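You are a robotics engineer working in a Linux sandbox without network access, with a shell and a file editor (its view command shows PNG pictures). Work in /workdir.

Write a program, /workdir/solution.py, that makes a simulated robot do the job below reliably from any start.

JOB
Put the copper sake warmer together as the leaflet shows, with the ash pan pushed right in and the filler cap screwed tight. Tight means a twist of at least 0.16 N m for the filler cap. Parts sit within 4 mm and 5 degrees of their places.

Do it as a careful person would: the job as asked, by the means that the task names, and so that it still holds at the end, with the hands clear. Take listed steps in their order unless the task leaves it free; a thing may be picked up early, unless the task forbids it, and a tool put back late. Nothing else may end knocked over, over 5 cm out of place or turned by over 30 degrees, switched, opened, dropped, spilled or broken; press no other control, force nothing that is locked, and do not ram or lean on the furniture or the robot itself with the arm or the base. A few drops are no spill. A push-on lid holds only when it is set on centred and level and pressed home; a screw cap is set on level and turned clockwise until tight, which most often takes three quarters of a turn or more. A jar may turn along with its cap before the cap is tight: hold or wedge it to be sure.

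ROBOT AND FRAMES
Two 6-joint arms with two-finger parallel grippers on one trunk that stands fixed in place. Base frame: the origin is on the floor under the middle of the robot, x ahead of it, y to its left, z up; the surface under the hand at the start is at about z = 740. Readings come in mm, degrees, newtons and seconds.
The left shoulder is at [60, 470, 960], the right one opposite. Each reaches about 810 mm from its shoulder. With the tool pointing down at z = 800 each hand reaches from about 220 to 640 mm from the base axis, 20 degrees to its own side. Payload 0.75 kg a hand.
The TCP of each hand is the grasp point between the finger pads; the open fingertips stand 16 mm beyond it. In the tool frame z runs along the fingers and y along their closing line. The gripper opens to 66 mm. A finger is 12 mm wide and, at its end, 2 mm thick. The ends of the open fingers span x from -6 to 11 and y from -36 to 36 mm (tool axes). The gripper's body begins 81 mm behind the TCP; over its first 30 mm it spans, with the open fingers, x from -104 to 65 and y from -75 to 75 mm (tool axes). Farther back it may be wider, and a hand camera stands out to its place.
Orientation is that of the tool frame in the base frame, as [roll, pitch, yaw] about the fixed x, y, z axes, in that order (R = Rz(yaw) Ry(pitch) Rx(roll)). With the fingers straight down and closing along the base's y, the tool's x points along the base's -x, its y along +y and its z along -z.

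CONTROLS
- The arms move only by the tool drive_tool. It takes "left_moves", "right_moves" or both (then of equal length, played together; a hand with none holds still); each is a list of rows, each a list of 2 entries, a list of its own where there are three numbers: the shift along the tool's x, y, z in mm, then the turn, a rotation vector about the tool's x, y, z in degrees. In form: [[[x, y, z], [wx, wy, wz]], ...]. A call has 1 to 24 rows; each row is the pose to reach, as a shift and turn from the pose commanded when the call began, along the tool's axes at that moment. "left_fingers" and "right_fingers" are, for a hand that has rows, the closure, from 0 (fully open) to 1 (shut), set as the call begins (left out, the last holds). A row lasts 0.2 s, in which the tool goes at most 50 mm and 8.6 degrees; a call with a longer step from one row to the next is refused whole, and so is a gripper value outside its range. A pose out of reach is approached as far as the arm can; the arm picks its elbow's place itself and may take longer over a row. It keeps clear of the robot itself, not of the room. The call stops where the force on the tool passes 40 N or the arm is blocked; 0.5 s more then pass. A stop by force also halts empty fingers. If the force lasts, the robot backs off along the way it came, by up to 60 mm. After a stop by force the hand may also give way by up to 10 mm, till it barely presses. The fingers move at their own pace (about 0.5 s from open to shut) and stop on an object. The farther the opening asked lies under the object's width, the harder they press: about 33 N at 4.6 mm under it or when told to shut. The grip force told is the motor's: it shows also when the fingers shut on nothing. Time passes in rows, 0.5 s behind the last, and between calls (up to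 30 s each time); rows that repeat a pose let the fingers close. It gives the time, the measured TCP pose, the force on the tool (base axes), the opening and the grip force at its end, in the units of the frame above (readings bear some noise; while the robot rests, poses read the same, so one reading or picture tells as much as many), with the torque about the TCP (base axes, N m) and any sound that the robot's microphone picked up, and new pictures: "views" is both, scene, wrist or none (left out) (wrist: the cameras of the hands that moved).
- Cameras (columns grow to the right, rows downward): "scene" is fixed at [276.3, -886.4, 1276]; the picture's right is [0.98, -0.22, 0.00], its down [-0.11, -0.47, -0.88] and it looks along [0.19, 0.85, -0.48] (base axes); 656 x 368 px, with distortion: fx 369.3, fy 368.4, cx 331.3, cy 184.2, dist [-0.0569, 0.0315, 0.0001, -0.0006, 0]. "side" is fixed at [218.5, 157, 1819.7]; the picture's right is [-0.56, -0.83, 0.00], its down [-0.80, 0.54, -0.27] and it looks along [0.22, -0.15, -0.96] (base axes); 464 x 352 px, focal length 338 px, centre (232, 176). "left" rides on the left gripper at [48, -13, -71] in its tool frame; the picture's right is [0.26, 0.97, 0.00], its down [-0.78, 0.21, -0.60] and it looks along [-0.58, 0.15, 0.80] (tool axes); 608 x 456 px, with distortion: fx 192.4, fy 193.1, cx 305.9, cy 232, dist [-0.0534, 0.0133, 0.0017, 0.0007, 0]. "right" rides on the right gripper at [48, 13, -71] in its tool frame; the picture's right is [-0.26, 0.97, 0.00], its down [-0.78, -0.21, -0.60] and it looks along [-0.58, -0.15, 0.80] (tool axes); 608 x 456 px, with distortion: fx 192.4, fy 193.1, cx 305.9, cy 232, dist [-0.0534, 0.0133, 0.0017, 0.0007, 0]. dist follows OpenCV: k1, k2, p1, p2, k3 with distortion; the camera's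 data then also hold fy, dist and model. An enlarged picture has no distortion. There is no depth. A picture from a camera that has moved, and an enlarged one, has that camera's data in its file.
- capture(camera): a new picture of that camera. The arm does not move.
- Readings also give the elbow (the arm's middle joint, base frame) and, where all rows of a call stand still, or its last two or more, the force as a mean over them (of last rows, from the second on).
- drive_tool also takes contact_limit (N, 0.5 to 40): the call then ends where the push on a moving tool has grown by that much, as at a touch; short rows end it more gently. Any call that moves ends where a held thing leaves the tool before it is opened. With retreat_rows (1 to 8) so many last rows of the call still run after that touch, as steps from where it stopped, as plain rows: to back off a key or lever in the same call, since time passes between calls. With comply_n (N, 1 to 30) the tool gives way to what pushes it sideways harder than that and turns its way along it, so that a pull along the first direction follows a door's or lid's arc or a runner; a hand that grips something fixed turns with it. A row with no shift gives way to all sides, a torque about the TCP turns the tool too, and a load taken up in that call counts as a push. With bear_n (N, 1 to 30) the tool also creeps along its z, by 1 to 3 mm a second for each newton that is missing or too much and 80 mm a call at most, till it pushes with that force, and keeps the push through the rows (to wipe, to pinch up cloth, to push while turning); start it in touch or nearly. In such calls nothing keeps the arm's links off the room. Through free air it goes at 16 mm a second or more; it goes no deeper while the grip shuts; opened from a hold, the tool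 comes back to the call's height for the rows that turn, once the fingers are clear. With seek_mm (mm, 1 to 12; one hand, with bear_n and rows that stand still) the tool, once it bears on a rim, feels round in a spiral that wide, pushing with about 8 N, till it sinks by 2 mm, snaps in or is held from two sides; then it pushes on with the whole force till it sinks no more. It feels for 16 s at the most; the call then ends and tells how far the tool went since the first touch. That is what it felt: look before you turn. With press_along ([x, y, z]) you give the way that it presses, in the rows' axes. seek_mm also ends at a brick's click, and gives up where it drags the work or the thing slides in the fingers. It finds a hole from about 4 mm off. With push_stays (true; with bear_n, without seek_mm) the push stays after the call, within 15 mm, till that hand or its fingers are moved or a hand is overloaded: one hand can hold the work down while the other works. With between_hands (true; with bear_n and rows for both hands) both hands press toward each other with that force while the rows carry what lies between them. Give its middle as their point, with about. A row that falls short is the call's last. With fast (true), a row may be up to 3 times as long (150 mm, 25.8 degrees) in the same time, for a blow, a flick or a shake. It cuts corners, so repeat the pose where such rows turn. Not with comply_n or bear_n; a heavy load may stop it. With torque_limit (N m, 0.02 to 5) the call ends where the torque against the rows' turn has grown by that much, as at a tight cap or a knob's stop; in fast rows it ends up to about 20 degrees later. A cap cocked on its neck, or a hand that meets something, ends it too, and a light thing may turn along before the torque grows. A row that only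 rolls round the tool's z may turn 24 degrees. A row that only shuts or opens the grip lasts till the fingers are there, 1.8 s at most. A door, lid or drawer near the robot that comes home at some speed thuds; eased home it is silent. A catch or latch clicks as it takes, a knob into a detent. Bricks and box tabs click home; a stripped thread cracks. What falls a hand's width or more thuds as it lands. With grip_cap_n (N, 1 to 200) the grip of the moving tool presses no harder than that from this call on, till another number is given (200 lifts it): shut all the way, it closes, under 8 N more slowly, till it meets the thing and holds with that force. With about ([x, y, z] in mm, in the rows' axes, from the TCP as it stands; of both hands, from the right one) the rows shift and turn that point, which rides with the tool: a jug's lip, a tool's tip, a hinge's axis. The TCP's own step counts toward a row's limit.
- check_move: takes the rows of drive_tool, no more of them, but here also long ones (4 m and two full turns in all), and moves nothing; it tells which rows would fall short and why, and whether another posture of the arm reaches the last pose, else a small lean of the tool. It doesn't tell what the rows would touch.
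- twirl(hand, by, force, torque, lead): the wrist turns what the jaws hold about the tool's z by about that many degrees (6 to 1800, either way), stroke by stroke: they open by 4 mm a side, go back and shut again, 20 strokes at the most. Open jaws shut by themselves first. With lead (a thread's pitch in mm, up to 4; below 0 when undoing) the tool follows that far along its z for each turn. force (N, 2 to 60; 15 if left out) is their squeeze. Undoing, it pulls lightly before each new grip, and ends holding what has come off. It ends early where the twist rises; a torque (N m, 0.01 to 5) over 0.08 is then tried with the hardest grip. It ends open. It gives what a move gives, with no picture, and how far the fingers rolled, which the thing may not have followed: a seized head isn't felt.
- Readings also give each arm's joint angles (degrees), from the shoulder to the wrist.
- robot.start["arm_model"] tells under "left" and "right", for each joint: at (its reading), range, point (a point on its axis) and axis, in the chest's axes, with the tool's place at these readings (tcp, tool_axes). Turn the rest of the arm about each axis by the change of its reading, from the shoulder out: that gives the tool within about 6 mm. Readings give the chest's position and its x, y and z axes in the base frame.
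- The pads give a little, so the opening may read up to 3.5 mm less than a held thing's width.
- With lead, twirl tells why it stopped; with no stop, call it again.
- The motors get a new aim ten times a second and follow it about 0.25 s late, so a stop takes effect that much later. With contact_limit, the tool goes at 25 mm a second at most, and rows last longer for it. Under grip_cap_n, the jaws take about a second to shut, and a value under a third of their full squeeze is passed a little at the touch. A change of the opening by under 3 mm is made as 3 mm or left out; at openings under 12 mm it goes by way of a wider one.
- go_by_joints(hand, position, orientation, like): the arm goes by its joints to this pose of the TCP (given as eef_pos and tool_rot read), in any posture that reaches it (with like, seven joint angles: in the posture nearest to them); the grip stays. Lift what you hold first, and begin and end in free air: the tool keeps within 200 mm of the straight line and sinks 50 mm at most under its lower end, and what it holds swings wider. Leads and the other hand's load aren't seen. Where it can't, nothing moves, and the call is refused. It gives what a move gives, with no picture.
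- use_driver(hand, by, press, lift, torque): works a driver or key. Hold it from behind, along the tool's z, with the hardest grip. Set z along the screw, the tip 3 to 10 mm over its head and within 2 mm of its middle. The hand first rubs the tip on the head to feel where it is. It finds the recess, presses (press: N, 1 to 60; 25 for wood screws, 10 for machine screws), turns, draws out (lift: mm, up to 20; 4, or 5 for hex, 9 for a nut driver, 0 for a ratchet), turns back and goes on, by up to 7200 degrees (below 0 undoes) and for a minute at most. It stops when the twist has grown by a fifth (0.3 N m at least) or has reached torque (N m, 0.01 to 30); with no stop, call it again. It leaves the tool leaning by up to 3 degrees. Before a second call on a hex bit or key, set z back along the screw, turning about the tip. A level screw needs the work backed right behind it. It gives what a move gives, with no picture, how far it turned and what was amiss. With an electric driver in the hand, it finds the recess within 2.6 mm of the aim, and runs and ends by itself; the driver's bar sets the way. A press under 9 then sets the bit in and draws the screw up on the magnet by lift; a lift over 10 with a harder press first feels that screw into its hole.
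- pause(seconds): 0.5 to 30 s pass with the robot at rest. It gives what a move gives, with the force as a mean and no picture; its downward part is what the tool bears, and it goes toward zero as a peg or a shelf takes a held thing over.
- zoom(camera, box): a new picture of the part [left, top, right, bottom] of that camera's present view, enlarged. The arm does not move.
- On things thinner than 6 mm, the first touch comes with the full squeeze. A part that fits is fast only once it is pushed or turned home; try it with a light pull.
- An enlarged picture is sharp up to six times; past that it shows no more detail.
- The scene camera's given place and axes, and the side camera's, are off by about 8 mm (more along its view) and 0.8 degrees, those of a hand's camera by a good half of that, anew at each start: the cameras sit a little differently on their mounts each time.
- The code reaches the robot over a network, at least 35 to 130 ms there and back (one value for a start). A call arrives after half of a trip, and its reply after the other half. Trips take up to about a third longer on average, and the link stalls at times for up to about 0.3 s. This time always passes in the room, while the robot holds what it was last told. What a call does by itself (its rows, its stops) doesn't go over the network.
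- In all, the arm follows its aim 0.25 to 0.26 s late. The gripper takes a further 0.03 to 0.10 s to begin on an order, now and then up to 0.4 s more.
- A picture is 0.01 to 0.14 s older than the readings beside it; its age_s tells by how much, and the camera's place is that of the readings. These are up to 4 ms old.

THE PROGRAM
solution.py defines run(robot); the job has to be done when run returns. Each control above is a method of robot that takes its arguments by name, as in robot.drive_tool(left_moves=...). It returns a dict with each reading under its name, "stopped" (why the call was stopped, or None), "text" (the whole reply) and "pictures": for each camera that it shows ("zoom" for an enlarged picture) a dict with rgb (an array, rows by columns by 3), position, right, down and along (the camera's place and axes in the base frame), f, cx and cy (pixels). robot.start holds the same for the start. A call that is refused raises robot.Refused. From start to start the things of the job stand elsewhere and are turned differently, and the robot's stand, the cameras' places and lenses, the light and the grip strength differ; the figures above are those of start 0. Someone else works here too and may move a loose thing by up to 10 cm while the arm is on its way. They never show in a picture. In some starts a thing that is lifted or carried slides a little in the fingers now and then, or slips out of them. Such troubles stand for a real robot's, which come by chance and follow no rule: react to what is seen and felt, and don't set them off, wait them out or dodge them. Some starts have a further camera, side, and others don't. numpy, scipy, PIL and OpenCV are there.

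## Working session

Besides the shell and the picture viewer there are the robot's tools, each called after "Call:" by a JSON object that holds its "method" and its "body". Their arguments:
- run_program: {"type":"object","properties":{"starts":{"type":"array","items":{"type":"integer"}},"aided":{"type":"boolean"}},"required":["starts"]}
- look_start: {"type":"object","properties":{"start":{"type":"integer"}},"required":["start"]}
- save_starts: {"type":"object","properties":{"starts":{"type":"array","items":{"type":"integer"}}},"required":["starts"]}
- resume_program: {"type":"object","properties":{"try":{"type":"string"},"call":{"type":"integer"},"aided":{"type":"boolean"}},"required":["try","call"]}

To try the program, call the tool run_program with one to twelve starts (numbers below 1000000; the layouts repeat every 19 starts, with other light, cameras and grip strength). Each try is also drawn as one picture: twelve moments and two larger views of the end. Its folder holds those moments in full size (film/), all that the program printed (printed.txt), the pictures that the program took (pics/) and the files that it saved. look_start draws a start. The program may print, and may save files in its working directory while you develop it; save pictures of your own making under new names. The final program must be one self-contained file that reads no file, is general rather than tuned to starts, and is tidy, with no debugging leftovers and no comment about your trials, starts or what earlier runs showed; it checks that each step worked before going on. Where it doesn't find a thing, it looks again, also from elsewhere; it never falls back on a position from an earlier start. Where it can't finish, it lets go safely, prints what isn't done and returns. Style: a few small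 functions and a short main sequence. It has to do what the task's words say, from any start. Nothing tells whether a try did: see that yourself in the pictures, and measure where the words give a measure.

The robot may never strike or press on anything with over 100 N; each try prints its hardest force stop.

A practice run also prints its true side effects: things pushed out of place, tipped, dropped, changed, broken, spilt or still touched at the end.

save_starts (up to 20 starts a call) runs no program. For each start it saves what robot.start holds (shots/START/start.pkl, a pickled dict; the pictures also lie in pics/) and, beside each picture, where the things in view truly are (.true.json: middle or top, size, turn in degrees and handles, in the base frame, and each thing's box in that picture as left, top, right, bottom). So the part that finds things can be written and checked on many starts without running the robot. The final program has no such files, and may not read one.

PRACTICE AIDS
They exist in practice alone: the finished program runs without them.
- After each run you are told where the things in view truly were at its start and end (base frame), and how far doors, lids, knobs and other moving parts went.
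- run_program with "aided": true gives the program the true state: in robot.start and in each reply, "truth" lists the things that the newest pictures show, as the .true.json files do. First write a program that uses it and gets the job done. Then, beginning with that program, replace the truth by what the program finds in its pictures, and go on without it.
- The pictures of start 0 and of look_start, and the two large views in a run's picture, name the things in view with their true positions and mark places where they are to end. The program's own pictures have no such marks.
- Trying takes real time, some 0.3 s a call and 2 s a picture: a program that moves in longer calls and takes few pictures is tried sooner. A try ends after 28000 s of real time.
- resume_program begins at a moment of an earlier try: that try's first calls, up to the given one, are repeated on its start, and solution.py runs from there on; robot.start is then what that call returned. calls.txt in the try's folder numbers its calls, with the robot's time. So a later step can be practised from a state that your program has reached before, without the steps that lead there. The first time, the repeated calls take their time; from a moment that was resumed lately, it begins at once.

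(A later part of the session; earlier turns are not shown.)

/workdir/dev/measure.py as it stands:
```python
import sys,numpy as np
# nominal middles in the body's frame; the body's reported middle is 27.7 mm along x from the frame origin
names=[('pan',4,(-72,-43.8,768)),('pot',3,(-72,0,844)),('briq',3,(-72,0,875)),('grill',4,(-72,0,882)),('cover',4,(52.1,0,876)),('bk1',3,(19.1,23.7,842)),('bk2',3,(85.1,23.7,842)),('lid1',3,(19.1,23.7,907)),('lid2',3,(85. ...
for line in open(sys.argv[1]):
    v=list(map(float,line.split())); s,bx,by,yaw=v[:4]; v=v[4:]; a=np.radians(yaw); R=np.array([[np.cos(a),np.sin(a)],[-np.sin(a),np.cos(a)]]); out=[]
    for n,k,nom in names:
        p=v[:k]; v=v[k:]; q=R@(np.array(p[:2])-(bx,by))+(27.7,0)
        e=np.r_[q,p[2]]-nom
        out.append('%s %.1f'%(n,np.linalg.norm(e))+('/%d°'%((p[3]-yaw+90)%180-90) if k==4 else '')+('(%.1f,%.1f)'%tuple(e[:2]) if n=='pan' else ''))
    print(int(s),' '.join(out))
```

Call:
{"method": "run_program", "body": {"starts": [123,124,125,126,127,128,129,130,131,132,133,134]}}

```text
start 123: the program ran to its end; ended at 1022 s after 671 calls; force stops 0; side effects: none; picture: runs/108_start123/film.png
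truly, at the start (base frame, mm): copper warmer body middle [570.0, -40.0, 809.0], turned -89.0 degrees; ash pan middle [446.0, 184.0, 755.0], turned -87.0 degrees; iron fire pot middle [544.0, 289.0, 778.0], turned -88.0 degrees; charcoal briquette middle [418.0, 310.0, 763.0], turned -64.0 degrees; snack grill middle [643.0, 192.0, 772.0], turned -3.0 degrees; bath cover middle [504.0, -390.0, 757.0], turned -94.0 degrees; tin beaker middle [630.0, -258.0, 798.0], turned -92.0 degrees; beaker lid middle [368.0, -43.0, 754.0], turned -89.0 degrees; tin beaker middle [643.0, -327.0, 798.0], turned -97.0 degrees; beaker lid middle [453.0, -188.0, 754.0], turned -101.0 degrees; sake thermometer middle [629.0, 354.0, 786.0], turned -90.0 degrees; filler cap middle [421.0, 61.0, 749.0], turned -90.0 degrees
truly, at the end (base frame, mm): copper warmer body middle [457.0, -31.0, 809.0], turned -114.0 degrees; ash pan middle [456.0, 77.0, 768.0], turned -114.0 degrees; iron fire pot middle [496.0, 60.0, 844.0], turned -112.0 degrees; charcoal briquette middle [496.0, 61.0, 875.0], turned -73.0 degrees; snack grill middle [496.0, 60.0, 882.0], turned -114.0 degrees; bath cover middle [447.0, -53.0, 876.0], turned -114.0 degrees; tin beaker middle [481.0, -33.0, 842.0], turned -57.0 degrees; beaker lid middle [456.0, -92.0, 907.0], turned -137.0 degrees; tin beaker middle [456.0, -92.0, 842.0], turned -72.0 degrees; beaker lid middle [481.0, -33.0, 907.0], turned -95.0 degrees; sake thermometer middle [399.0, -72.0, 841.0], turned -115.0 degrees; filler cap middle [401.0, -157.0, 876.0], turned -90.0 degrees
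Trying again, as the ash pan is not where it was.
Trying again, as the filler cap is not where it was.

start 124: the program ran to its end; ended at 981 s after 673 calls; force stops 0; side effects: none; picture: runs/108_start124/film.png
truly, at the start (base frame, mm): copper warmer body middle [629.0, 63.0, 809.0], turned -77.0 degrees; ash pan middle [405.0, 217.0, 755.0], turned -55.0 degrees; iron fire pot middle [557.0, 391.0, 778.0], turned -78.0 degrees; charcoal briquette middle [378.0, 388.0, 763.0], turned -108.0 degrees; snack grill middle [638.0, 354.0, 772.0], turned 3.0 degrees; bath cover middle [417.0, -273.0, 757.0], turned -62.0 degrees; tin beaker middle [684.0, -155.0, 798.0], turned -124.0 degrees; beaker lid middle [347.0, 82.0, 754.0], turned -78.0 degrees; tin beaker middle [560.0, -307.0, 798.0], turned -102.0 degrees; beaker lid middle [462.0, -102.0, 754.0], turned -59.0 degrees; sake thermometer middle [629.0, 454.0, 786.0], turned -90.0 degrees; filler cap middle [483.0, 21.0, 749.0], turned -91.0 degrees
truly, at the end (base frame, mm): copper warmer body middle [469.0, 8.0, 809.0], turned -110.0 degrees; ash pan middle [460.0, 116.0, 768.0], turned -109.0 degrees; iron fire pot middle [502.0, 102.0, 844.0], turned -97.0 degrees; charcoal briquette middle [503.0, 101.0, 875.0], turned -128.0 degrees; snack grill middle [503.0, 101.0, 882.0], turned 71.0 degrees; bath cover middle [462.0, -15.0, 876.0], turned -110.0 degrees; tin beaker middle [474.0, -55.0, 842.0], turned -114.0 degrees; beaker lid middle [496.0, 7.0, 907.0], turned 143.0 degrees; tin beaker middle [496.0, 7.0, 842.0], turned -73.0 degrees; beaker lid middle [474.0, -54.0, 907.0], turned -64.0 degrees; sake thermometer middle [415.0, -38.0, 841.0], turned -109.0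 degrees; filler cap middle [423.0, -122.0, 876.0], turned 11.0 degrees
Trying again, as the beaker is not where it was.

start 125: the program ran to its end; ended at 1010 s after 682 calls; force stops 0; side effects: none; picture: runs/108_start125/film.png
truly, at the start (base frame, mm): copper warmer body middle [604.0, -87.0, 809.0], turned -88.0 degrees; ash pan middle [407.0, 101.0, 755.0], turned -57.0 degrees; iron fire pot middle [557.0, 296.0, 778.0], turned -68.0 degrees; charcoal briquette middle [540.0, 177.0, 763.0], turned -58.0 degrees; snack grill middle [706.0, 211.0, 772.0], turned -25.0 degrees; bath cover middle [426.0, -351.0, 757.0], turned -87.0 degrees; tin beaker middle [658.0, -325.0, 798.0], turned -107.0 degrees; beaker lid middle [388.0, -132.0, 754.0], turned -101.0 degrees; tin beaker middle [623.0, -432.0, 798.0], turned -54.0 degrees; beaker lid middle [475.0, -140.0, 754.0], turned -66.0 degrees; sake thermometer middle [629.0, 354.0, 786.0], turned -90.0 degrees; filler cap middle [404.0, -35.0, 749.0], turned -118.0 degrees
truly, at the end (base frame, mm): copper warmer body middle [459.0, -9.0, 809.0], turned -116.0 degrees; ash pan middle [463.0, 100.0, 768.0], turned -116.0 degrees; iron fire pot middle [502.0, 82.0, 844.0], turned -91.0 degrees; charcoal briquette middle [501.0, 82.0, 875.0], turned -10.0 degrees; snack grill middle [503.0, 81.0, 882.0], turned -116.0 degrees; bath cover middle [449.0, -30.0, 876.0], turned -116.0 degrees; tin beaker middle [456.0, -71.0, 842.0], turned -72.0 degrees; beaker lid middle [457.0, -71.0, 907.0], turned -127.0 degrees; tin beaker middle [485.0, -10.0, 842.0], turned -6.0 degrees; beaker lid middle [486.0, -10.0, 907.0], turned -108.0 degrees; sake thermometer middle [400.0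, -46.0, 841.0], turned -115.0 degrees; filler cap middle [398.0, -132.0, 876.0], turned -109.0 degrees

start 126: the program ran to its end; ended at 1057 s after 671 calls; force stops 0; side effects: none; picture: runs/108_start126/film.png
truly, at the start (base frame, mm): copper warmer body middle [572.0, -37.0, 809.0], turned -85.0 degrees; ash pan middle [476.0, 184.0, 755.0], turned -97.0 degrees; iron fire pot middle [516.0, 319.0, 778.0], turned -81.0 degrees; charcoal briquette middle [347.0, 242.0, 763.0], turned -99.0 degrees; snack grill middle [729.0, 125.0, 772.0], turned 2.0 degrees; bath cover middle [449.0, -355.0, 757.0], turned -94.0 degrees; tin beaker middle [646.0, -295.0, 798.0], turned -91.0 degrees; beaker lid middle [412.0, -146.0, 754.0], turned -85.0 degrees; tin beaker middle [627.0, -449.0, 798.0], turned -109.0 degrees; beaker lid middle [373.0, -225.0, 754.0], turned -97.0 degrees; sake thermometer middle [629.0, 354.0, 786.0], turned -90.0 degrees; filler cap middle [394.0, -66.0, 749.0], turned -84.0 degrees
truly, at the end (base frame, mm): copper warmer body middle [459.0, 5.0, 809.0], turned -121.0 degrees; ash pan middle [472.0, 113.0, 768.0], turned -121.0 degrees; iron fire pot middle [511.0, 90.0, 844.0], turned -112.0 degrees; charcoal briquette middle [511.0, 88.0, 875.0], turned -83.0 degrees; snack grill middle [511.0, 91.0, 882.0], turned -121.0 degrees; bath cover middle [447.0, -16.0, 876.0], turned -121.0 degrees; tin beaker middle [484.0, 2.0, 842.0], turned -61.0 degrees; beaker lid middle [483.0, 1.0, 907.0], turned -149.0 degrees; tin beaker middle [450.0, -55.0, 842.0], turned -64.0 degrees; beaker lid middle [450.0, -56.0, 907.0], turned -83.0 degrees; sake thermometer middle [398.0, -28.0, 841.0], turned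 -121.0 degrees; filler cap middle [389.0, -113.0, 876.0], turned 31.0 degrees
Trying again, as the ash pan is not where it was.
Trying again, as the grill is not where it was.

start 127: the program ran to its end; ended at 1076 s after 672 calls; force stops 0; side effects: none; picture: runs/108_start127/film.png
truly, at the start (base frame, mm): copper warmer body middle [600.0, 62.0, 809.0], turned -99.0 degrees; ash pan middle [407.0, 211.0, 755.0], turned -106.0 degrees; iron fire pot middle [551.0, 380.0, 778.0], turned -80.0 degrees; charcoal briquette middle [458.0, 393.0, 763.0], turned -109.0 degrees; snack grill middle [671.0, 320.0, 772.0], turned 5.0 degrees; bath cover middle [391.0, -273.0, 757.0], turned -107.0 degrees; tin beaker middle [529.0, -249.0, 798.0], turned -103.0 degrees; beaker lid middle [371.0, 26.0, 754.0], turned -91.0 degrees; tin beaker middle [675.0, -197.0, 798.0], turned -88.0 degrees; beaker lid middle [372.0, -61.0, 754.0], turned -97.0 degrees; sake thermometer middle [629.0, 454.0, 786.0], turned -90.0 degrees; filler cap middle [429.0, 102.0, 749.0], turned -89.0 degrees
truly, at the end (base frame, mm): copper warmer body middle [461.0, 1.0, 809.0], turned -111.0 degrees; ash pan middle [455.0, 109.0, 768.0], turned -111.0 degrees; iron fire pot middle [496.0, 94.0, 844.0], turned -100.0 degrees; charcoal briquette middle [497.0, 94.0, 875.0], turned -130.0 degrees; snack grill middle [498.0, 94.0, 882.0], turned -111.0 degrees; bath cover middle [453.0, -23.0, 876.0], turned -111.0 degrees; tin beaker middle [486.0, -1.0, 842.0], turned -80.0 degrees; beaker lid middle [463.0, -62.0, 907.0], turned -143.0 degrees; tin beaker middle [463.0, -62.0, 842.0], turned -77.0 degrees; beaker lid middle [486.0, 0.0, 908.0], turned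 -101.0 degrees; sake thermometer middle [406.0, -44.0, 841.0], turned -109.0 degrees; filler cap middle [412.0, -128.0, 876.0], turned -79.0 degrees
Trying again, as the beaker lid is not where it was.

start 128: the program ran to its end; ended at 924 s after 628 calls; force stops 0; side effects: none; picture: runs/108_start128/film.png
truly, at the start (base frame, mm): copper warmer body middle [628.0, -80.0, 809.0], turned -77.0 degrees; ash pan middle [478.0, 185.0, 755.0], turned -71.0 degrees; iron fire pot middle [554.0, 313.0, 778.0], turned -72.0 degrees; charcoal briquette middle [327.0, 233.0, 763.0], turned -59.0 degrees; snack grill middle [690.0, 204.0, 772.0], turned 18.0 degrees; bath cover middle [423.0, -345.0, 757.0], turned -89.0 degrees; tin beaker middle [554.0, -303.0, 798.0], turned -82.0 degrees; beaker lid middle [377.0, -33.0, 754.0], turned -75.0 degrees; tin beaker middle [699.0, -417.0, 798.0], turned -123.0 degrees; beaker lid middle [397.0, -132.0, 754.0], turned -68.0 degrees; sake thermometer middle [629.0, 354.0, 786.0], turned -90.0 degrees; filler cap middle [450.0, -5.0, 749.0], turned -107.0 degrees
truly, at the end (base frame, mm): copper warmer body middle [464.0, -25.0, 809.0], turned -122.0 degrees; ash pan middle [479.0, 83.0, 768.0], turned -122.0 degrees; iron fire pot middle [517.0, 60.0, 844.0], turned -104.0 degrees; charcoal briquette middle [518.0, 59.0, 875.0], turned -61.0 degrees; snack grill middle [518.0, 59.0, 882.0], turned -122.0 degrees; bath cover middle [451.0, -45.0, 876.0], turned -122.0 degrees; tin beaker middle [489.0, -29.0, 842.0], turned -55.0 degrees; beaker lid middle [490.0, -28.0, 907.0], turned -93.0 degrees; tin beaker middle [454.0, -86.0, 842.0], turned -81.0 degrees; beaker lid middle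 [454.0, -86.0, 907.0], turned -69.0 degrees; sake thermometer middle [402.0, -56.0, 841.0], turned -122.0 degrees; filler cap middle [391.0, -141.0, 876.0], turned -80.0 degrees
Trying again, as the hand does not get to the grill.

start 129: the program ran to its end; ended at 951 s after 618 calls; force stops 0; side effects: none; picture: runs/108_start129/film.png
truly, at the start (base frame, mm): copper warmer body middle [580.0, -50.0, 809.0], turned -97.0 degrees; ash pan middle [397.0, 162.0, 755.0], turned -85.0 degrees; iron fire pot middle [545.0, 327.0, 778.0], turned -95.0 degrees; charcoal briquette middle [397.0, 256.0, 763.0], turned -96.0 degrees; snack grill middle [684.0, 188.0, 772.0], turned 5.0 degrees; bath cover middle [470.0, -400.0, 757.0], turned -52.0 degrees; tin beaker middle [716.0, -278.0, 798.0], turned -123.0 degrees; beaker lid middle [405.0, -149.0, 754.0], turned -116.0 degrees; tin beaker middle [647.0, -396.0, 798.0], turned -113.0 degrees; beaker lid middle [481.0, -255.0, 754.0], turned -78.0 degrees; sake thermometer middle [629.0, 354.0, 786.0], turned -90.0 degrees; filler cap middle [400.0, -59.0, 749.0], turned -88.0 degrees
truly, at the end (base frame, mm): copper warmer body middle [457.0, -19.0, 809.0], turned -122.0 degrees; ash pan middle [472.0, 88.0, 768.0], turned -122.0 degrees; iron fire pot middle [510.0, 65.0, 844.0], turned -127.0 degrees; charcoal briquette middle [511.0, 65.0, 875.0], turned -114.0 degrees; snack grill middle [511.0, 65.0, 882.0], turned 58.0 degrees; bath cover middle [444.0, -41.0, 876.0], turned -122.0 degrees; tin beaker middle [446.0, -81.0, 842.0], turned -93.0 degrees; beaker lid middle [446.0, -81.0, 907.0], turned -119.0 degrees; tin beaker middle [480.0, -25.0, 842.0], turned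 -69.0 degrees; beaker lid middle [480.0, -26.0, 907.0], turned -65.0 degrees; sake thermometer middle [393.0, -53.0, 841.0], turned -122.0 degrees; filler cap middle [383.0, -136.0, 876.0], turned -13.0 degrees
Trying again, as the filler cap is not where it was.

start 130: the program ran to its end; ended at 989 s after 670 calls; force stops 0; side effects: none; picture: runs/108_start130/film.png
truly, at the start (base frame, mm): copper warmer body middle [602.0, -95.0, 809.0], turned -71.0 degrees; ash pan middle [486.0, 143.0, 755.0], turned -83.0 degrees; iron fire pot middle [528.0, 336.0, 778.0], turned -104.0 degrees; charcoal briquette middle [527.0, 258.0, 763.0], turned -89.0 degrees; snack grill middle [649.0, 168.0, 772.0], turned -7.0 degrees; bath cover middle [463.0, -401.0, 757.0], turned -79.0 degrees; tin beaker middle [618.0, -319.0, 798.0], turned -87.0 degrees; beaker lid middle [420.0, -146.0, 754.0], turned -75.0 degrees; tin beaker middle [675.0, -391.0, 798.0], turned -82.0 degrees; beaker lid middle [319.0, -110.0, 754.0], turned -98.0 degrees; sake thermometer middle [629.0, 354.0, 786.0], turned -90.0 degrees; filler cap middle [410.0, 7.0, 749.0], turned -79.0 degrees
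truly, at the end (base frame, mm): copper warmer body middle [462.0, -16.0, 809.0], turned -118.0 degrees; ash pan middle [470.0, 93.0, 768.0], turned -118.0 degrees; iron fire pot middle [510.0, 71.0, 844.0], turned -126.0 degrees; charcoal briquette middle [511.0, 71.0, 875.0], turned -102.0 degrees; snack grill middle [511.0, 71.0, 882.0], turned -118.0 degrees; bath cover middle [450.0, -38.0, 876.0], turned -118.0 degrees; tin beaker middle [486.0, -19.0, 842.0], turned -58.0 degrees; beaker lid middle [455.0, -78.0, 907.0], turned -73.0 degrees; tin beaker middle [455.0, -78.0, 842.0], turned -36.0 degrees; beaker lid middle [487.0, -20.0, 907.0], turned -113.0 degrees; sake thermometer middle [401.0, -53.0, 841.0], turned -119.0 degrees; filler cap middle [397.0, -137.0, 876.0], turned -117.0 degrees

start 131: the program ran to its end; ended at 968 s after 676 calls; force stops 0; side effects: none; picture: runs/108_start131/film.png
truly, at the start (base frame, mm): copper warmer body middle [613.0, -89.0, 809.0], turned -78.0 degrees; ash pan middle [426.0, 189.0, 755.0], turned -98.0 degrees; iron fire pot middle [526.0, 333.0, 778.0], turned -80.0 degrees; charcoal briquette middle [414.0, 282.0, 763.0], turned -73.0 degrees; snack grill middle [639.0, 253.0, 772.0], turned -14.0 degrees; bath cover middle [441.0, -354.0, 757.0], turned -98.0 degrees; tin beaker middle [682.0, -325.0, 798.0], turned -71.0 degrees; beaker lid middle [357.0, -17.0, 754.0], turned -75.0 degrees; tin beaker middle [571.0, -438.0, 798.0], turned -58.0 degrees; beaker lid middle [391.0, -111.0, 754.0], turned -81.0 degrees; sake thermometer middle [629.0, 354.0, 786.0], turned -90.0 degrees; filler cap middle [446.0, -31.0, 749.0], turned -109.0 degrees
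truly, at the end (base frame, mm): copper warmer body middle [465.0, -17.0, 809.0], turned -112.0 degrees; ash pan middle [462.0, 92.0, 768.0], turned -112.0 degrees; iron fire pot middle [502.0, 76.0, 844.0], turned -103.0 degrees; charcoal briquette middle [501.0, 76.0, 875.0], turned -81.0 degrees; snack grill middle [504.0, 75.0, 882.0], turned -112.0 degrees; bath cover middle [456.0, -40.0, 876.0], turned -112.0 degrees; tin beaker middle [465.0, -78.0, 842.0], turned -49.0 degrees; beaker lid middle [490.0, -18.0, 907.0], turned -83.0 degrees; tin beaker middle [489.0, -18.0, 842.0], turned -5.0 degrees; beaker lid middle [465.0, -78.0, 907.0], turned -91.0 degrees; sake thermometer middle [409.0, -60.0, 841.0], turned -112.0 degrees; filler cap middle [413.0, -144.0, 876.0], turned -65.0 degrees
Trying again, as the body is not where it was.

start 132: the program ran to its end; ended at 1021 s after 662 calls; force stops 0; side effects: none; picture: runs/108_start132/film.png
truly, at the start (base frame, mm): copper warmer body middle [592.0, -54.0, 809.0], turned -82.0 degrees; ash pan middle [387.0, 102.0, 755.0], turned -96.0 degrees; iron fire pot middle [516.0, 305.0, 778.0], turned -101.0 degrees; charcoal briquette middle [543.0, 194.0, 763.0], turned -109.0 degrees; snack grill middle [653.0, 243.0, 772.0], turned 4.0 degrees; bath cover middle [491.0, -398.0, 757.0], turned -91.0 degrees; tin beaker middle [635.0, -288.0, 798.0], turned -121.0 degrees; beaker lid middle [401.0, -77.0, 754.0], turned -60.0 degrees; tin beaker middle [632.0, -374.0, 798.0], turned -61.0 degrees; beaker lid middle [339.0, -176.0, 754.0], turned -83.0 degrees; sake thermometer middle [629.0, 354.0, 786.0], turned -90.0 degrees; filler cap middle [413.0, 11.0, 749.0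], turned -105.0 degrees
truly, at the end (base frame, mm): copper warmer body middle [445.0, -16.0, 809.0], turned -121.0 degrees; ash pan middle [459.0, 92.0, 768.0], turned -121.0 degrees; iron fire pot middle [496.0, 69.0, 844.0], turned -126.0 degrees; charcoal briquette middle [496.0, 69.0, 875.0], turned -97.0 degrees; snack grill middle [498.0, 68.0, 882.0], turned 59.0 degrees; bath cover middle [433.0, -37.0, 876.0], turned -121.0 degrees; tin beaker middle [437.0, -77.0, 842.0], turned -90.0 degrees; beaker lid middle [469.0, -21.0, 907.0], turned -61.0 degrees; tin beaker middle [469.0, -21.0, 842.0], turned -32.0 degrees; beaker lid middle [437.0, -77.0, 907.0], turned -86.0 degrees; sake thermometer middle [383.0, -50.0, 841.0], turned -120.0 degrees; filler cap middle [374.0, -134.0, 876.0], turned -89.0 degrees
Trying again, as the beaker is not where it was.

start 133: the program ran to its end; ended at 901 s after 598 calls; force stops 0; side effects: none; picture: runs/108_start133/film.png
truly, at the start (base frame, mm): copper warmer body middle [568.0, -74.0, 809.0], turned -84.0 degrees; ash pan middle [412.0, 155.0, 755.0], turned -95.0 degrees; iron fire pot middle [546.0, 289.0, 778.0], turned -104.0 degrees; charcoal briquette middle [412.0, 253.0, 763.0], turned -69.0 degrees; snack grill middle [594.0, 175.0, 772.0], turned 5.0 degrees; bath cover middle [380.0, -369.0, 757.0], turned -106.0 degrees; tin beaker middle [607.0, -323.0, 798.0], turned -64.0 degrees; beaker lid middle [387.0, -62.0, 754.0], turned -103.0 degrees; tin beaker middle [611.0, -430.0, 798.0], turned -95.0 degrees; beaker lid middle [411.0, -153.0, 754.0], turned -59.0 degrees; sake thermometer middle [629.0, 354.0, 786.0], turned -90.0 degrees; filler cap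 middle [433.0, 33.0, 749.0], turned -89.0 degrees
truly, at the end (base frame, mm): copper warmer body middle [454.0, -31.0, 809.0], turned -115.0 degrees; ash pan middle [455.0, 78.0, 768.0], turned -115.0 degrees; iron fire pot middle [496.0, 58.0, 844.0], turned -130.0 degrees; charcoal briquette middle [496.0, 57.0, 875.0], turned -79.0 degrees; snack grill middle [497.0, 59.0, 882.0], turned 65.0 degrees; bath cover middle [443.0, -53.0, 876.0], turned -115.0 degrees; tin beaker middle [478.0, -32.0, 842.0], turned -27.0 degrees; beaker lid middle [478.0, -32.0, 907.0], turned -97.0 degrees; tin beaker middle [450.0, -92.0, 842.0], turned -62.0 degrees; beaker lid middle [450.0, -92.0, 907.0], turned -54.0 degrees; sake thermometer middle [395.0, -71.0, 841.0], turned -116.0 degrees; filler cap middle [396.0, -155.0, 876.0], turned -74.0 degrees

start 134: the program ran to its end; ended at 897 s after 588 calls; force stops 0; side effects: none; picture: runs/108_start134/film.png
truly, at the start (base frame, mm): copper warmer body middle [631.0, -73.0, 809.0], turned -67.0 degrees; ash pan middle [512.0, 196.0, 755.0], turned -87.0 degrees; iron fire pot middle [527.0, 335.0, 778.0], turned -92.0 degrees; charcoal briquette middle [417.0, 305.0, 763.0], turned -114.0 degrees; snack grill middle [697.0, 223.0, 772.0], turned 25.0 degrees; bath cover middle [433.0, -392.0, 757.0], turned -110.0 degrees; tin beaker middle [618.0, -300.0, 798.0], turned -73.0 degrees; beaker lid middle [346.0, -24.0, 754.0], turned -118.0 degrees; tin beaker middle [629.0, -419.0, 798.0], turned -114.0 degrees; beaker lid middle [356.0, -192.0, 754.0], turned -91.0 degrees; sake thermometer middle [629.0, 354.0, 786.0], turned -90.0 degrees; filler cap middle [427.0, 29.0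, 749.0], turned -97.0 degrees
truly, at the end (base frame, mm): copper warmer body middle [464.0, 11.0, 809.0], turned -120.0 degrees; ash pan middle [476.0, 119.0, 768.0], turned -120.0 degrees; iron fire pot middle [515.0, 96.0, 844.0], turned -122.0 degrees; charcoal briquette middle [516.0, 95.0, 875.0], turned -126.0 degrees; snack grill middle [516.0, 96.0, 882.0], turned 60.0 degrees; bath cover middle [452.0, -11.0, 876.0], turned -120.0 degrees; tin beaker middle [488.0, 5.0, 842.0], turned -44.0 degrees; beaker lid middle [455.0, -53.0, 908.0], turned -146.0 degrees; tin beaker middle [455.0, -52.0, 842.0], turned -64.0 degrees; beaker lid middle [488.0, 4.0, 907.0], turned -151.0 degrees; sake thermometer middle [402.0, -25.0, 841.0], turned -120.0 degrees; filler cap middle [395.0, -108.0, 876.0], turned -69.0 degrees
Trying again, as the beaker lid is not where it was.
```

```bash
cd /workdir && cat > dev/end108.txt <<'E'
123 457 -31 -114 456 77 768 -114 496 60 844 496 61 875 496 60 882 -114 447 -53 876 -114 481 -33 842 456 -92 842 481 -33 907 456 -92 907 399 -72 841 -115 401 -157 876
124 469 8 -110 460 116 768 -109 502 102 844 503 101 875 503 101 882 71 462 -15 876 -110 496 7 842 474 -55 842 496 7 907 474 -54 907 415 -38 841 -109 423 -122 876
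125 459 -9 -116 463 100 768 -116 502 82 844 501 82 875 503 81 882 -116 449 -30 876 -116 485 -10 842 456 -71 842 486 -10 907 457 -71 907 400 -46 841 -115 398 -132 876
126 459 5 -121 472 113 768 -121 511 90 844 511 88 875 511 91 882 -121 447 -16 876 -121 484 2 842 450 -55 842 483 1 907 450 -56 907 398 -28 841 -121 389 -113 876
127 461 1 -111 455 109 768 -111 496 94 844 497 94 875 498 94 882 -111 453 -23 876 -111 486 -1 842 463 -62 842 486 0 908 463 -62 907 406 -44 841 -109 412 -128 876
128 464 -25 -122 479 83 768 -122 517 60 844 518 59 875 518 59 882 -122 451 -45 876 -122 489 -29 842 454 -86 842 490 -28 907 454 -86 907 402 -56 841 -122 391 -141 876
129 457 -19 -122 472 88 768 -122 510 65 844 511 65 875 511 65 882 58 444 -41 876 -122 480 -25 842 446 -81 842 480 -26 907 446 -81 907 393 -53 841 -122 383 -136 876
130 462 -16 -118 470 93 768 -118 510 71 844 511 71 875 511 71 882 -118 450 -38 876 -118 486 -19 842 455 -78 842 487 -20 907 455 -78 907 401 -53 841 -119 397 -137 876
131 465 -17 -112 462 92 768 -112 502 76 844 501 76 875 504 75 882 -112 456 -40 876 -112 489 -18 842 465 -78 842 490 -18 907 465 -78 907 409 -60 841 -112 413 -144 876
132 445 -16 -121 459 92 768 -121 496 69 844 496 69 875 498 68 882 59 433 -37 876 -121 469 -21 842 437 -77 842 469 -21 907 437 -77 907 383 -50 841 -120 374 -134 876
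133 454 -31 -115 455 78 768 -115 496 58 844 496 57 875 497 59 882 65 443 -53 876 -115 478 -32 842 450 -92 842 478 -32 907 450 -92 907 395 -71 841 -116 396 -155 876
134 464 11 -120 476 119 768 -120 515 96 844 516 95 875 516 96 882 60 452 -11 876 -120 488 5 842 455 -52 842 488 4 907 455 -53 908 402 -25 841 -120 395 -108 876
E
python3 dev/measure.py dev/end108.txt; ls runs/108_start123; for s in 123 124 125 126 127 128 129 130 131 132 133 134; do echo "== $s"; cat runs/108_start$s/printed.txt; tail -8 runs/108_start$s/calls.txt | cut -c1-220; done | head -150
```

```text
123 pan 1.8/0°(1.4,-1.0) pot 1.6 briq 1.8 grill 1.6/0° cover 0.3/0° bk1 1.2 bk2 1.3 lid1 1.2 lid2 1.3 therm 1.2/-1° cap 0.1
124 pan 2.1/1°(1.3,-1.6) pot 1.1 briq 0.7 grill 0.7/1° cover 1.3/0° bk1 2.0 bk2 2.5 lid1 2.0 lid2 2.4 therm 2.6/1° cap 1.2
125 pan 0.4/0°(-0.0,-0.4) pot 1.6 briq 2.2 grill 0.5/0° cover 1.2/0° bk1 1.9 bk2 0.9 lid1 2.5 lid2 1.9 therm 1.4/1° cap 1.0
126 pan 0.8/0°(0.4,-0.7) pot 0.8 briq 2.5 grill 0.8/0° cover 0.6/0° bk1 1.9 bk2 1.4 lid1 1.1 lid2 0.5 therm 2.1/0° cap 1.0
127 pan 1.1/0°(1.0,-0.5) pot 0.7 briq 0.3 grill 1.3/0° cover 1.4/0° bk1 1.5 bk2 1.0 lid1 1.2 lid2 1.0 therm 2.5/2° cap 0.5
128 pan 0.7/0°(0.2,-0.7) pot 0.5 briq 1.3 grill 1.3/0° cover 0.7/0° bk1 1.3 bk2 0.4 lid1 2.6 lid2 0.4 therm 1.7/0° cap 0.9
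129 pan 1.0/0°(1.0,-0.2) pot 0.6 briq 1.3 grill 1.3/0° cover 1.3/0° bk1 1.8 bk2 1.0 lid1 2.4 lid2 1.0 therm 2.6/0° cap 1.0
130 pan 0.4/0°(-0.3,-0.3) pot 1.6 briq 2.4 grill 2.4/0° cover 0.7/0° bk1 1.1 bk2 1.0 lid1 0.5 lid2 1.0 therm 1.2/-1° cap 0.7
131 pan 0.3/0°(-0.2,0.2) pot 0.7 briq 1.5 grill 1.7/0° cover 0.4/0° bk1 1.2 bk2 1.2 lid1 0.2 lid2 1.2 therm 1.6/0° cap 0.9
132 pan 0.2/0°(-0.1,0.2) pot 0.6 briq 0.6 grill 2.2/0° cover 0.6/0° bk1 0.8 bk2 1.3 lid1 0.8 lid2 1.3 therm 1.8/1° cap 0.1
133 pan 1.4/0°(0.5,-1.4) pot 1.4 briq 2.4 grill 0.9/0° cover 0.7/0° bk1 1.7 bk2 1.6 lid1 1.7 lid2 1.6 therm 1.1/-1° cap 0.9
134 pan 0.3/0°(0.2,0.2) pot 1.8 briq 3.2 grill 2.5/0° cover 0.9/0° bk1 1.8 bk2 1.7 lid1 2.7 lid2 2.8 therm 2.4/0° cap 0.4
calls.txt
film
film.png
pics
printed.txt
solution.py
== 123
Trying again, as the ash pan is not where it was.
Trying again, as the filler cap is not where it was.
664 1011.3 s drive_tool
665 1012.5 s drive_tool
666 1013.9 s drive_tool
667 1015.7 s drive_tool
668 1015.8 s zoom
669 1017.4 s drive_tool
670 1017.5 s zoom
671 1021.5 s drive_tool
== 124
Trying again, as the beaker is not where it was.
666 970.1 s drive_tool
667 971.5 s drive_tool
668 972.7 s drive_tool
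669 974.0 s drive_tool
670 975.8 s drive_tool
671 975.8 s zoom
672 977.3 s drive_tool
673 981.3 s drive_tool
== 125
675 998.3 s drive_tool
676 999.7 s drive_tool
677 1001.0 s drive_tool
678 1002.4 s drive_tool
679 1004.2 s drive_tool
680 1004.3 s zoom
681 1005.8 s drive_tool
682 1009.6 s drive_tool
== 126
Trying again, as the ash pan is not where it was.
Trying again, as the grill is not where it was.
664 1045.8 s drive_tool
665 1047.2 s drive_tool
666 1048.5 s drive_tool
667 1049.9 s drive_tool
668 1051.7 s drive_tool
669 1051.8 s zoom
670 1053.3 s drive_tool
671 1057.1 s drive_tool
== 127
Trying again, as the beaker lid is not where it was.
665 1064.9 s drive_tool
666 1066.3 s drive_tool
667 1067.5 s drive_tool
668 1068.9 s drive_tool
669 1070.7 s drive_tool
670 1070.8 s zoom
671 1072.3 s drive_tool
672 1076.3 s drive_tool
== 128
Trying again, as the hand does not get to the grill.
621 913.4 s drive_tool
622 914.8 s drive_tool
623 916.0 s drive_tool
624 917.3 s drive_tool
625 919.1 s drive_tool
626 919.1 s zoom
627 920.6 s drive_tool
628 924.4 s drive_tool
== 129
Trying again, as the filler cap is not where it was.
611 939.1 s drive_tool
612 940.5 s drive_tool
613 941.7 s drive_tool
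614 943.2 s drive_tool
615 945.0 s drive_tool
616 945.1 s zoom
617 946.7 s drive_tool
618 950.7 s drive_tool
== 130
663 977.6 s drive_tool
664 979.0 s drive_tool
665 980.1 s drive_tool
666 981.5 s drive_tool
667 983.3 s drive_tool
668 983.4 s zoom
669 984.8 s drive_tool
670 988.6 s drive_tool
== 131
Trying again, as the body is not where it was.
669 957.1 s drive_tool
670 958.4 s drive_tool
671 959.6 s drive_tool
672 960.9 s drive_tool
673 962.7 s drive_tool
674 962.8 s zoom
675 964.2 s drive_tool
676 968.0 s drive_tool
== 132
Trying again, as the beaker is not where it was.
655 1009.7 s drive_tool
656 1011.1 s drive_tool
657 1012.4 s drive_tool
658 1013.8 s drive_tool
659 1015.6 s drive_tool
660 1015.8 s zoom
661 1017.3 s drive_tool
662 1021.1 s drive_tool
== 133
591 890.4 s drive_tool
592 891.9 s drive_tool
593 893.1 s drive_tool
594 894.5 s drive_tool
595 896.3 s drive_tool
596 896.4 s zoom
597 897.9 s drive_tool
598 901.4 s drive_tool
== 134
Trying again, as the beaker lid is not where it was.
581 885.2 s drive_tool
582 886.6 s drive_tool
583 887.7 s drive_tool
584 889.1 s drive_tool
585 890.9 s drive_tool
586 891.0 s zoom
587 892.5 s drive_tool
588 896.5 s drive_tool
```

View /workdir/runs/108_start134/film.png

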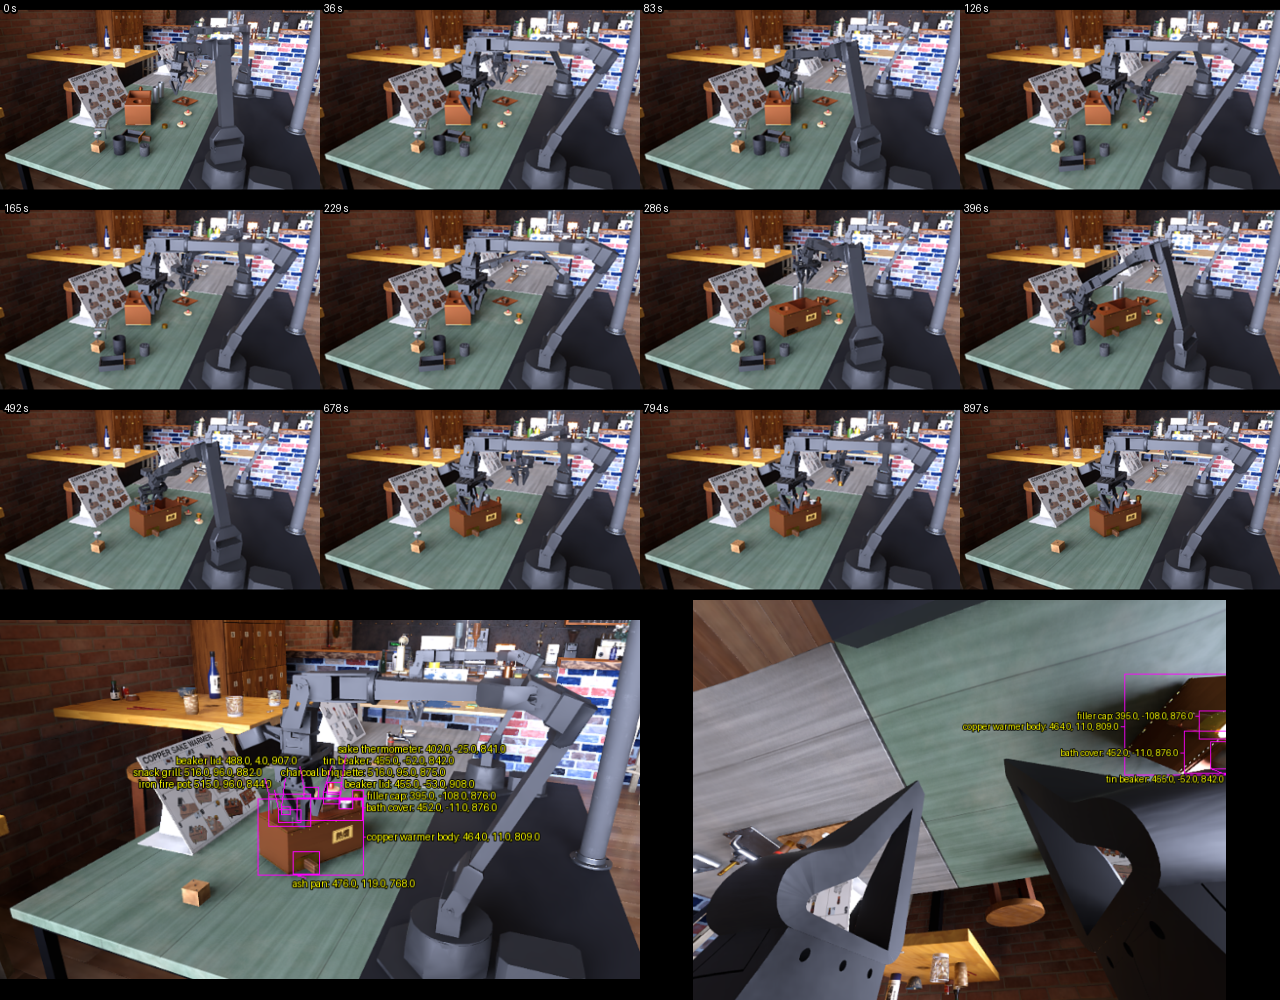

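```bash
cd /workdir && cmp solution.py runs/108_start134/solution.py && echo same && grep -n "open(\|import \|truth\|pickle\|imwrite\|print(" solution.py && sed -n '/^def screw/,$p' solution.py | head -260
```

```text
same
7:import itertools
8:from collections import namedtuple
9:from functools import partial
11:import cv2
12:import numpy as np
13:from numpy.linalg import inv, norm, solve
14:from scipy.spatial import ConvexHull
15:from scipy.spatial.transform import Rotation
1648:                print(f"Trying again, as {setback}.")
1668:            print(f"Stopped, as {setback}. Not done:", ", ".join(name for name, _ in job[done:]))
def screw_on(scene):
    """Sets the cap on the neck and turns it stroke by stroke till it is tight."""
    cap, body, arm, place = scene.cap, scene.body, scene.right, pose((NECK, 0, 127.5))
    if cap.carrier is body:
        seize(scene, arm, cap, [cap.world], 0 * UP, cap.tilts)
    else:
        place = fetch(scene, cap, body, place, 36 * UP)
        enter(scene, cap, body, raised(place, 10.7), -UP, [arm], 0.7)
        push(cap, body.world @ raised(place, 2), -2 * UP)
    cap.put(cap.world, (0.5, 0.5, 1, 0.5, 0.5, 0.01), body)
    try:
        turn_tight(scene, cap, arm)
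    finally:
        arm.grip(cap.hold.opening)
        arm.spin(-arm.wrist, 23)
    leave(scene, cap, body, place)


def recover(scene, setback):
    """Draws back the empty hands, finds again what has moved or gone missing, and keeps the body within reach."""
    if isinstance(setback, Missing):
        lost = setback.part
        if lost.carrier in scene.arms and lost.carrier.grips(lost):
            bring(lost, carry(scene, lost, [lost.origin], 25 * UP), speed=40)
        if not isinstance(lost.carrier, Part):
            lost.stand(lost.world, 20)
        lost.found = False
    for arm in scene.arms:
        if not arm.load and arm.world[2, 3] < SAFE - 20:
            let_go(arm, min(66, max(arm.opening + 16, 50)))
        if max(abs(arm.roll), abs(arm.wrist)) > 160:
            arm.unwind()
    if scene.body.found and not isinstance(setback, Missing):
        overlook(scene, scene.right if scene.left.load else scene.left)
    for part in scene.parts:
        if not part.found:
            scene.search(part)
    if isinstance(setback, Unreachable):
        make_room(scene, setback.part)
    if scene.cover.carrier is not scene.body:
        draw_near(scene, 30)


def steps(scene):
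    body, cover = scene.body, scene.cover
    yield "finding the parts", scene.survey
    yield "the body", partial(draw_near, scene, 12)
    yield "the ash pan", partial(slide_in, scene)
    yield "the fire pot", partial(seat, scene, scene.pot, body, pose((FIRE_HOLE, 0, 66)), 60)
    yield "the briquette", partial(seat, scene, scene.briquette, scene.pot, pose(46 * UP), 30)
    yield "the grill", partial(seat, scene, scene.grill, body, pose((FIRE_HOLE, 0, 110)), 16)
    yield "the bath cover", partial(seat, scene, cover, body, pose((BATH, 0, 119)), 7, unit(np.array([-1, -1, 0])))
    for beaker, well in zip(scene.beakers, WELLS):
        yield "a beaker", partial(seat, scene, beaker, cover, pose((*well, -75.5)), 85.5)
    for lid, beaker in zip(scene.lids, scene.beakers):
        yield "a beaker lid", partial(seat, scene, lid, beaker, pose(109 * UP), 7)
    yield "the thermometer", partial(stand_thermometer, scene)
    yield "the filler cap", partial(screw_on, scene)


def persist(scene, step, tries=8):
    """Tries a step, with ever more varied grasps, till it has worked. Gives the last setback if it never does."""
    setback = None
    for attempt in range(tries):
        scene.whim = 0.4 * min(attempt, 4)
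        try:
            if setback:
                print(f"Trying again, as {setback}.")
                recover(scene, setback)
            step()
            return None
        except (Setback, scene.robot.Refused, np.linalg.LinAlgError) as trouble:
            setback = trouble
    return setback


def withdraw(scene):
    free_hands(scene)
    scene.clear_for(None)


def run(robot):
    scene = Scene(robot)
    job = list(steps(scene))
    for done, (_, step) in enumerate(job):
        setback = persist(scene, step)
        if setback:
            print(f"Stopped, as {setback}. Not done:", ", ".join(name for name, _ in job[done:]))
            break
    persist(scene, partial(withdraw, scene), 2)
```

```bash
cd /workdir && grep -n "^def \|^class " solution.py | tail -70; ls runs/108_start123/pics | head -20; ls runs/108_start123/pics | wc -l; cat dev/sol.sh; cat dev/final.sh
```

```text
386:def edge_peaks(view, pixels, normals, reach):
399:def fit(view, edges, T, prior, spread, scales):
420:def best_fit(view, shape, prior, spread, screens, least=25):
433:def top_view(views, height, corner, size, blur):
446:def table_ends(views, taken):
454:def spots(views, part, corner, size, blur=1):
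482:class Belief:
513:class Thing:
538:class Part(Thing):
584:def lying_holds(part, point):
590:def fallen_drum(part):
597:def fallen_thermometer(part):
606:def fallen_grill():
630:def tool_pose(point, yaw, tilt):
635:def camera_pose(picture):
641:class Arm:
871:class Scene:
1066:def grasp_pose(hold, tilt):
1071:def comfort(scene, arm, T, opening, part, hover, leeway=0):
1088:def grasps(part, tilts):
1092:def choose_grasp(scene, arm, part, goals, hover, tilts):
1104:def astray(thing, T, way=UP):
1110:def bring(thing, T, within=np.inf, way=UP, tries=4, speed=60):
1118:def take(scene, arm, part, hold, grasp):
1138:def let_go(arm, opening):
1144:def seize(scene, arm, part, goals, hover, tilts):
1156:def pick_up(scene, arm, part, goals, hover, tilts):
1163:def choose_goal(scene, part, goals, hover):
1169:def carry(scene, part, goals, hover):
1179:def handy(scene, part, T):
1186:def free_spots(scene, part, lane):
1208:def put_down(scene, part, goals):
1218:def set_aside(scene, part, lane):
1227:def pan_lane(T):
1232:def make_room(scene, part):
1241:def turn_up(scene, part, place):
1261:def fetch(scene, part, host, place, hover):
1274:def free_hands(scene):
1282:def workplace(T):
1288:def remoteness(T):
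1293:def slid(T, point, shift):
1302:def swept(body, hold, shift):
1308:def in_the_way(scene, lane):
1314:def pulls(scene):
1326:def overlook(scene, arm):
1333:def pull(scene, arm, hold, grasp, shift):
1347:def draw_near(scene, within):
1371:def nose(part, way):
1378:def shortfall(part, host, goal, way):
1384:def watch(scene, part, host, goal, eyes, doubt):
1389:def back_off(part, host, way):
1394:def line_up(scene, part, host, mouth, way, eyes, within):
1412:def push(part, goal, force, speed=20):
1416:def enter(scene, part, host, mouth, way, eyes, within, force=2.5, corner=0 * UP):
1440:def sink(part, host, place, depth):
1456:def sits(scene, part, host, place, way, margin):
1463:def leave(scene, part, host, place, way=-UP):
1474:def seat(scene, part, host, place, depth, corner=0 * UP):
1483:def shove(scene, pan, body, place, way):
1500:def slide_in(scene):
1529:def read_dial(scene):
1539:def stand_thermometer(scene):
1560:def tighten(arm):
1568:def turn_tight(scene, cap, arm):
1581:def screw_on(scene):
1599:def recover(scene, setback):
1624:def steps(scene):
1641:def persist(scene, step, tries=8):
1657:def withdraw(scene):
1662:def run(robot):
000_left.json
000_left.png
000_right.json
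000_right.png
000_scene.json
000_scene.png
000_side.json
000_side.png
004_zoom.json
004_zoom.png
007_zoom.json
007_zoom.png
009_zoom.json
009_zoom.png
012_zoom.json
012_zoom.png
014_zoom.json
014_zoom.png
017_zoom.json
017_zoom.png
422
#!/bin/bash
# sol.sh CKRUN FIRST LAST TRIES  |  sol.sh - LAST TRIES     (ck_k is saved before step k; 0 survey 1 body 2 pan 3 pot 4 briq 5 grill 6 cover 7,8 beakers 9,10 lids 11 therm 12 cap)
if [ "$1" = "-" ]; then C="go(robot,last=$2,tries=$3)"; else D=$(ls -d /workdir/runs/$1*|head -1); C="go(robot,'$D/ck_$2.pkl',$2,$3,$4)"; grep -h "CHECKPOINT $2\$" $D/trace.txt; fi
printf "import sys; sys.path.insert(0,'/workdir/dev')\nfrom hooks import *\ndef run(robot): $C\n" > /workdir/solution.py
#!/bin/bash
cd /workdir/dev && python3 -c "import build; open('/workdir/solution.py','w').write(build.text())" && python3 -m py_compile /workdir/solution.py && wc -l /workdir/solution.py
```

```bash
cd /workdir && sed -n 1556,1582p solution.py; sed -n 1118,1162p solution.py; grep -n "raise Missing\|raise Unreachable" solution.py; for s in 123 124 125 126 127 128 129 130 131 132 133 134; do ls runs/108_start$s/film | head -14 | tr '\n' ' '; echo; done | head -3; cat runs/108_start123/pics/004_zoom.json
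```

```text
        leave(scene, part, cover, goal)
    raise Setback("the thermometer's dial stays askew")


def tighten(arm):
    """Turns on in small steps, till the twist is well over what counts as tight or the fingers slip."""
    twists = [0]
    while max(twists) < 2 * TIGHT and len(twists) <= 12:
        twists.append(arm.spin(4)[arm.name + "_wrist_torque"][2])
    return max(twists) > 1.5 * TIGHT


def turn_tight(scene, cap, arm):
    """The first stroke is never forced: a cap that binds there is cocked, and settles when it is let go."""
    for stroke in range(9):
        if arm.spin(115 - arm.wrist, torque_limit=0.12)["stopped"] and stroke and tighten(arm):
            return
        arm.grip(cap.hold.opening)
        arm.spin(-145 - arm.wrist, 23)
        scene.look(arm, cap, around(cap.world[:3, 3], 35), 0.5, host=scene.body)
        bring(arm.fingers, tool_pose(apply(cap.world, 22 * UP), heading(arm.world[:, 1]) - 90, 0), 1.2, tries=3)
        arm.grip(0)
    raise Setback("the filler cap does not come tight")


def screw_on(scene):
    """Sets the cap on the neck and turns it stroke by stroke till it is tight."""
def take(scene, arm, part, hold, grasp):
    """Closes the fingers on a part, looking at it on the way there."""
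    arm.grip(hold.opening)
    above = (TOP if part is scene.body else part.height) - hold.point[2]
    before = grasp @ pose(-UP * min(36, (above + 13) / -grasp[2, 2]))
    arm.travel(raised(part.world @ before, 40), SAFE)
    scene.look(arm, part, np.vstack([part.corners, around(arm.world[:3, 3], 30)]), 2, 0.4 if part.carrier else 0.5)
    for _ in range(3):
        bring(arm.fingers, part.world @ before)
        scene.look(arm, part, around(apply(part.world @ grasp, PINCH), 45), 0.3, 0.45)
        if astray(arm.fingers, part.world @ before, arm.world[:3, 2]) < 3:
            break
    bring(arm.fingers, part.world @ grasp, 1.5, tries=3, speed=40)
    if norm(twist(arm.fingers.world, part.world @ grasp)[:3]) > 6:
        raise Setback(f"the hand does not get to the {part.name}")
    arm.grip(0)
    if not -4.2 < arm.opening - hold.width < 4:
        raise Setback(f"the fingers missed the {part.name}")


def let_go(arm, opening):
    arm.move(arm.world)
    arm.grip(opening)
    arm.move(arm.within_reach(raised(arm.world @ pose(-35 * UP), 10)), 60)


def seize(scene, arm, part, goals, hover, tilts):
    ease, choice = choose_grasp(scene, arm, part, goals, hover, tilts)
    if ease == -np.inf:
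        raise Unreachable(part)
    part.hold, turn, grasp = choice
    scene.clear_for(arm)
    take(scene, arm, part, part.hold, turn @ grasp)
    if part.carrier is None:
        part.origin = part.world @ turn
    part.put(part.world @ turn, (1.5, 1.5, 1.5, 2, 2, 0.01), arm)


def pick_up(scene, arm, part, goals, hover, tilts):
    seize(scene, arm, part, goals, hover, tilts)
    arm.move(arm.within_reach(raised(arm.world, 60)), 60)
    if not part.fallen:
        scene.look(arm, part, part.corners)


782:                raise Missing(self.load)
1043:            raise Missing(thing)
1147:        raise Unreachable(part)
00_0s.png 01_37s.png 02_85s.png 03_126s.png 04_180s.png 05_256s.png 06_319s.png 07_439s.png 08_607s.png 09_787s.png 10_874s.png 11_1022s.png 
00_0s.png 01_37s.png 02_82s.png 03_120s.png 04_173s.png 05_248s.png 06_308s.png 07_427s.png 08_588s.png 09_766s.png 10_852s.png 11_981s.png 
00_0s.png 01_37s.png 02_93s.png 03_134s.png 04_190s.png 05_266s.png 06_330s.png 07_454s.png 08_623s.png 09_768s.png 10_898s.png 11_1010s.png 
{"position": [347.6, 42.2, 1078.2], "right": [-0.0408, 0.989, -0.1424], "down": [0.334, 0.1478, 0.9309], "along": [0.9417, -0.0097, -0.3364], "f": 273.8, "cx": 306.1, "cy": 349.2, "age_s": 0.046}
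```

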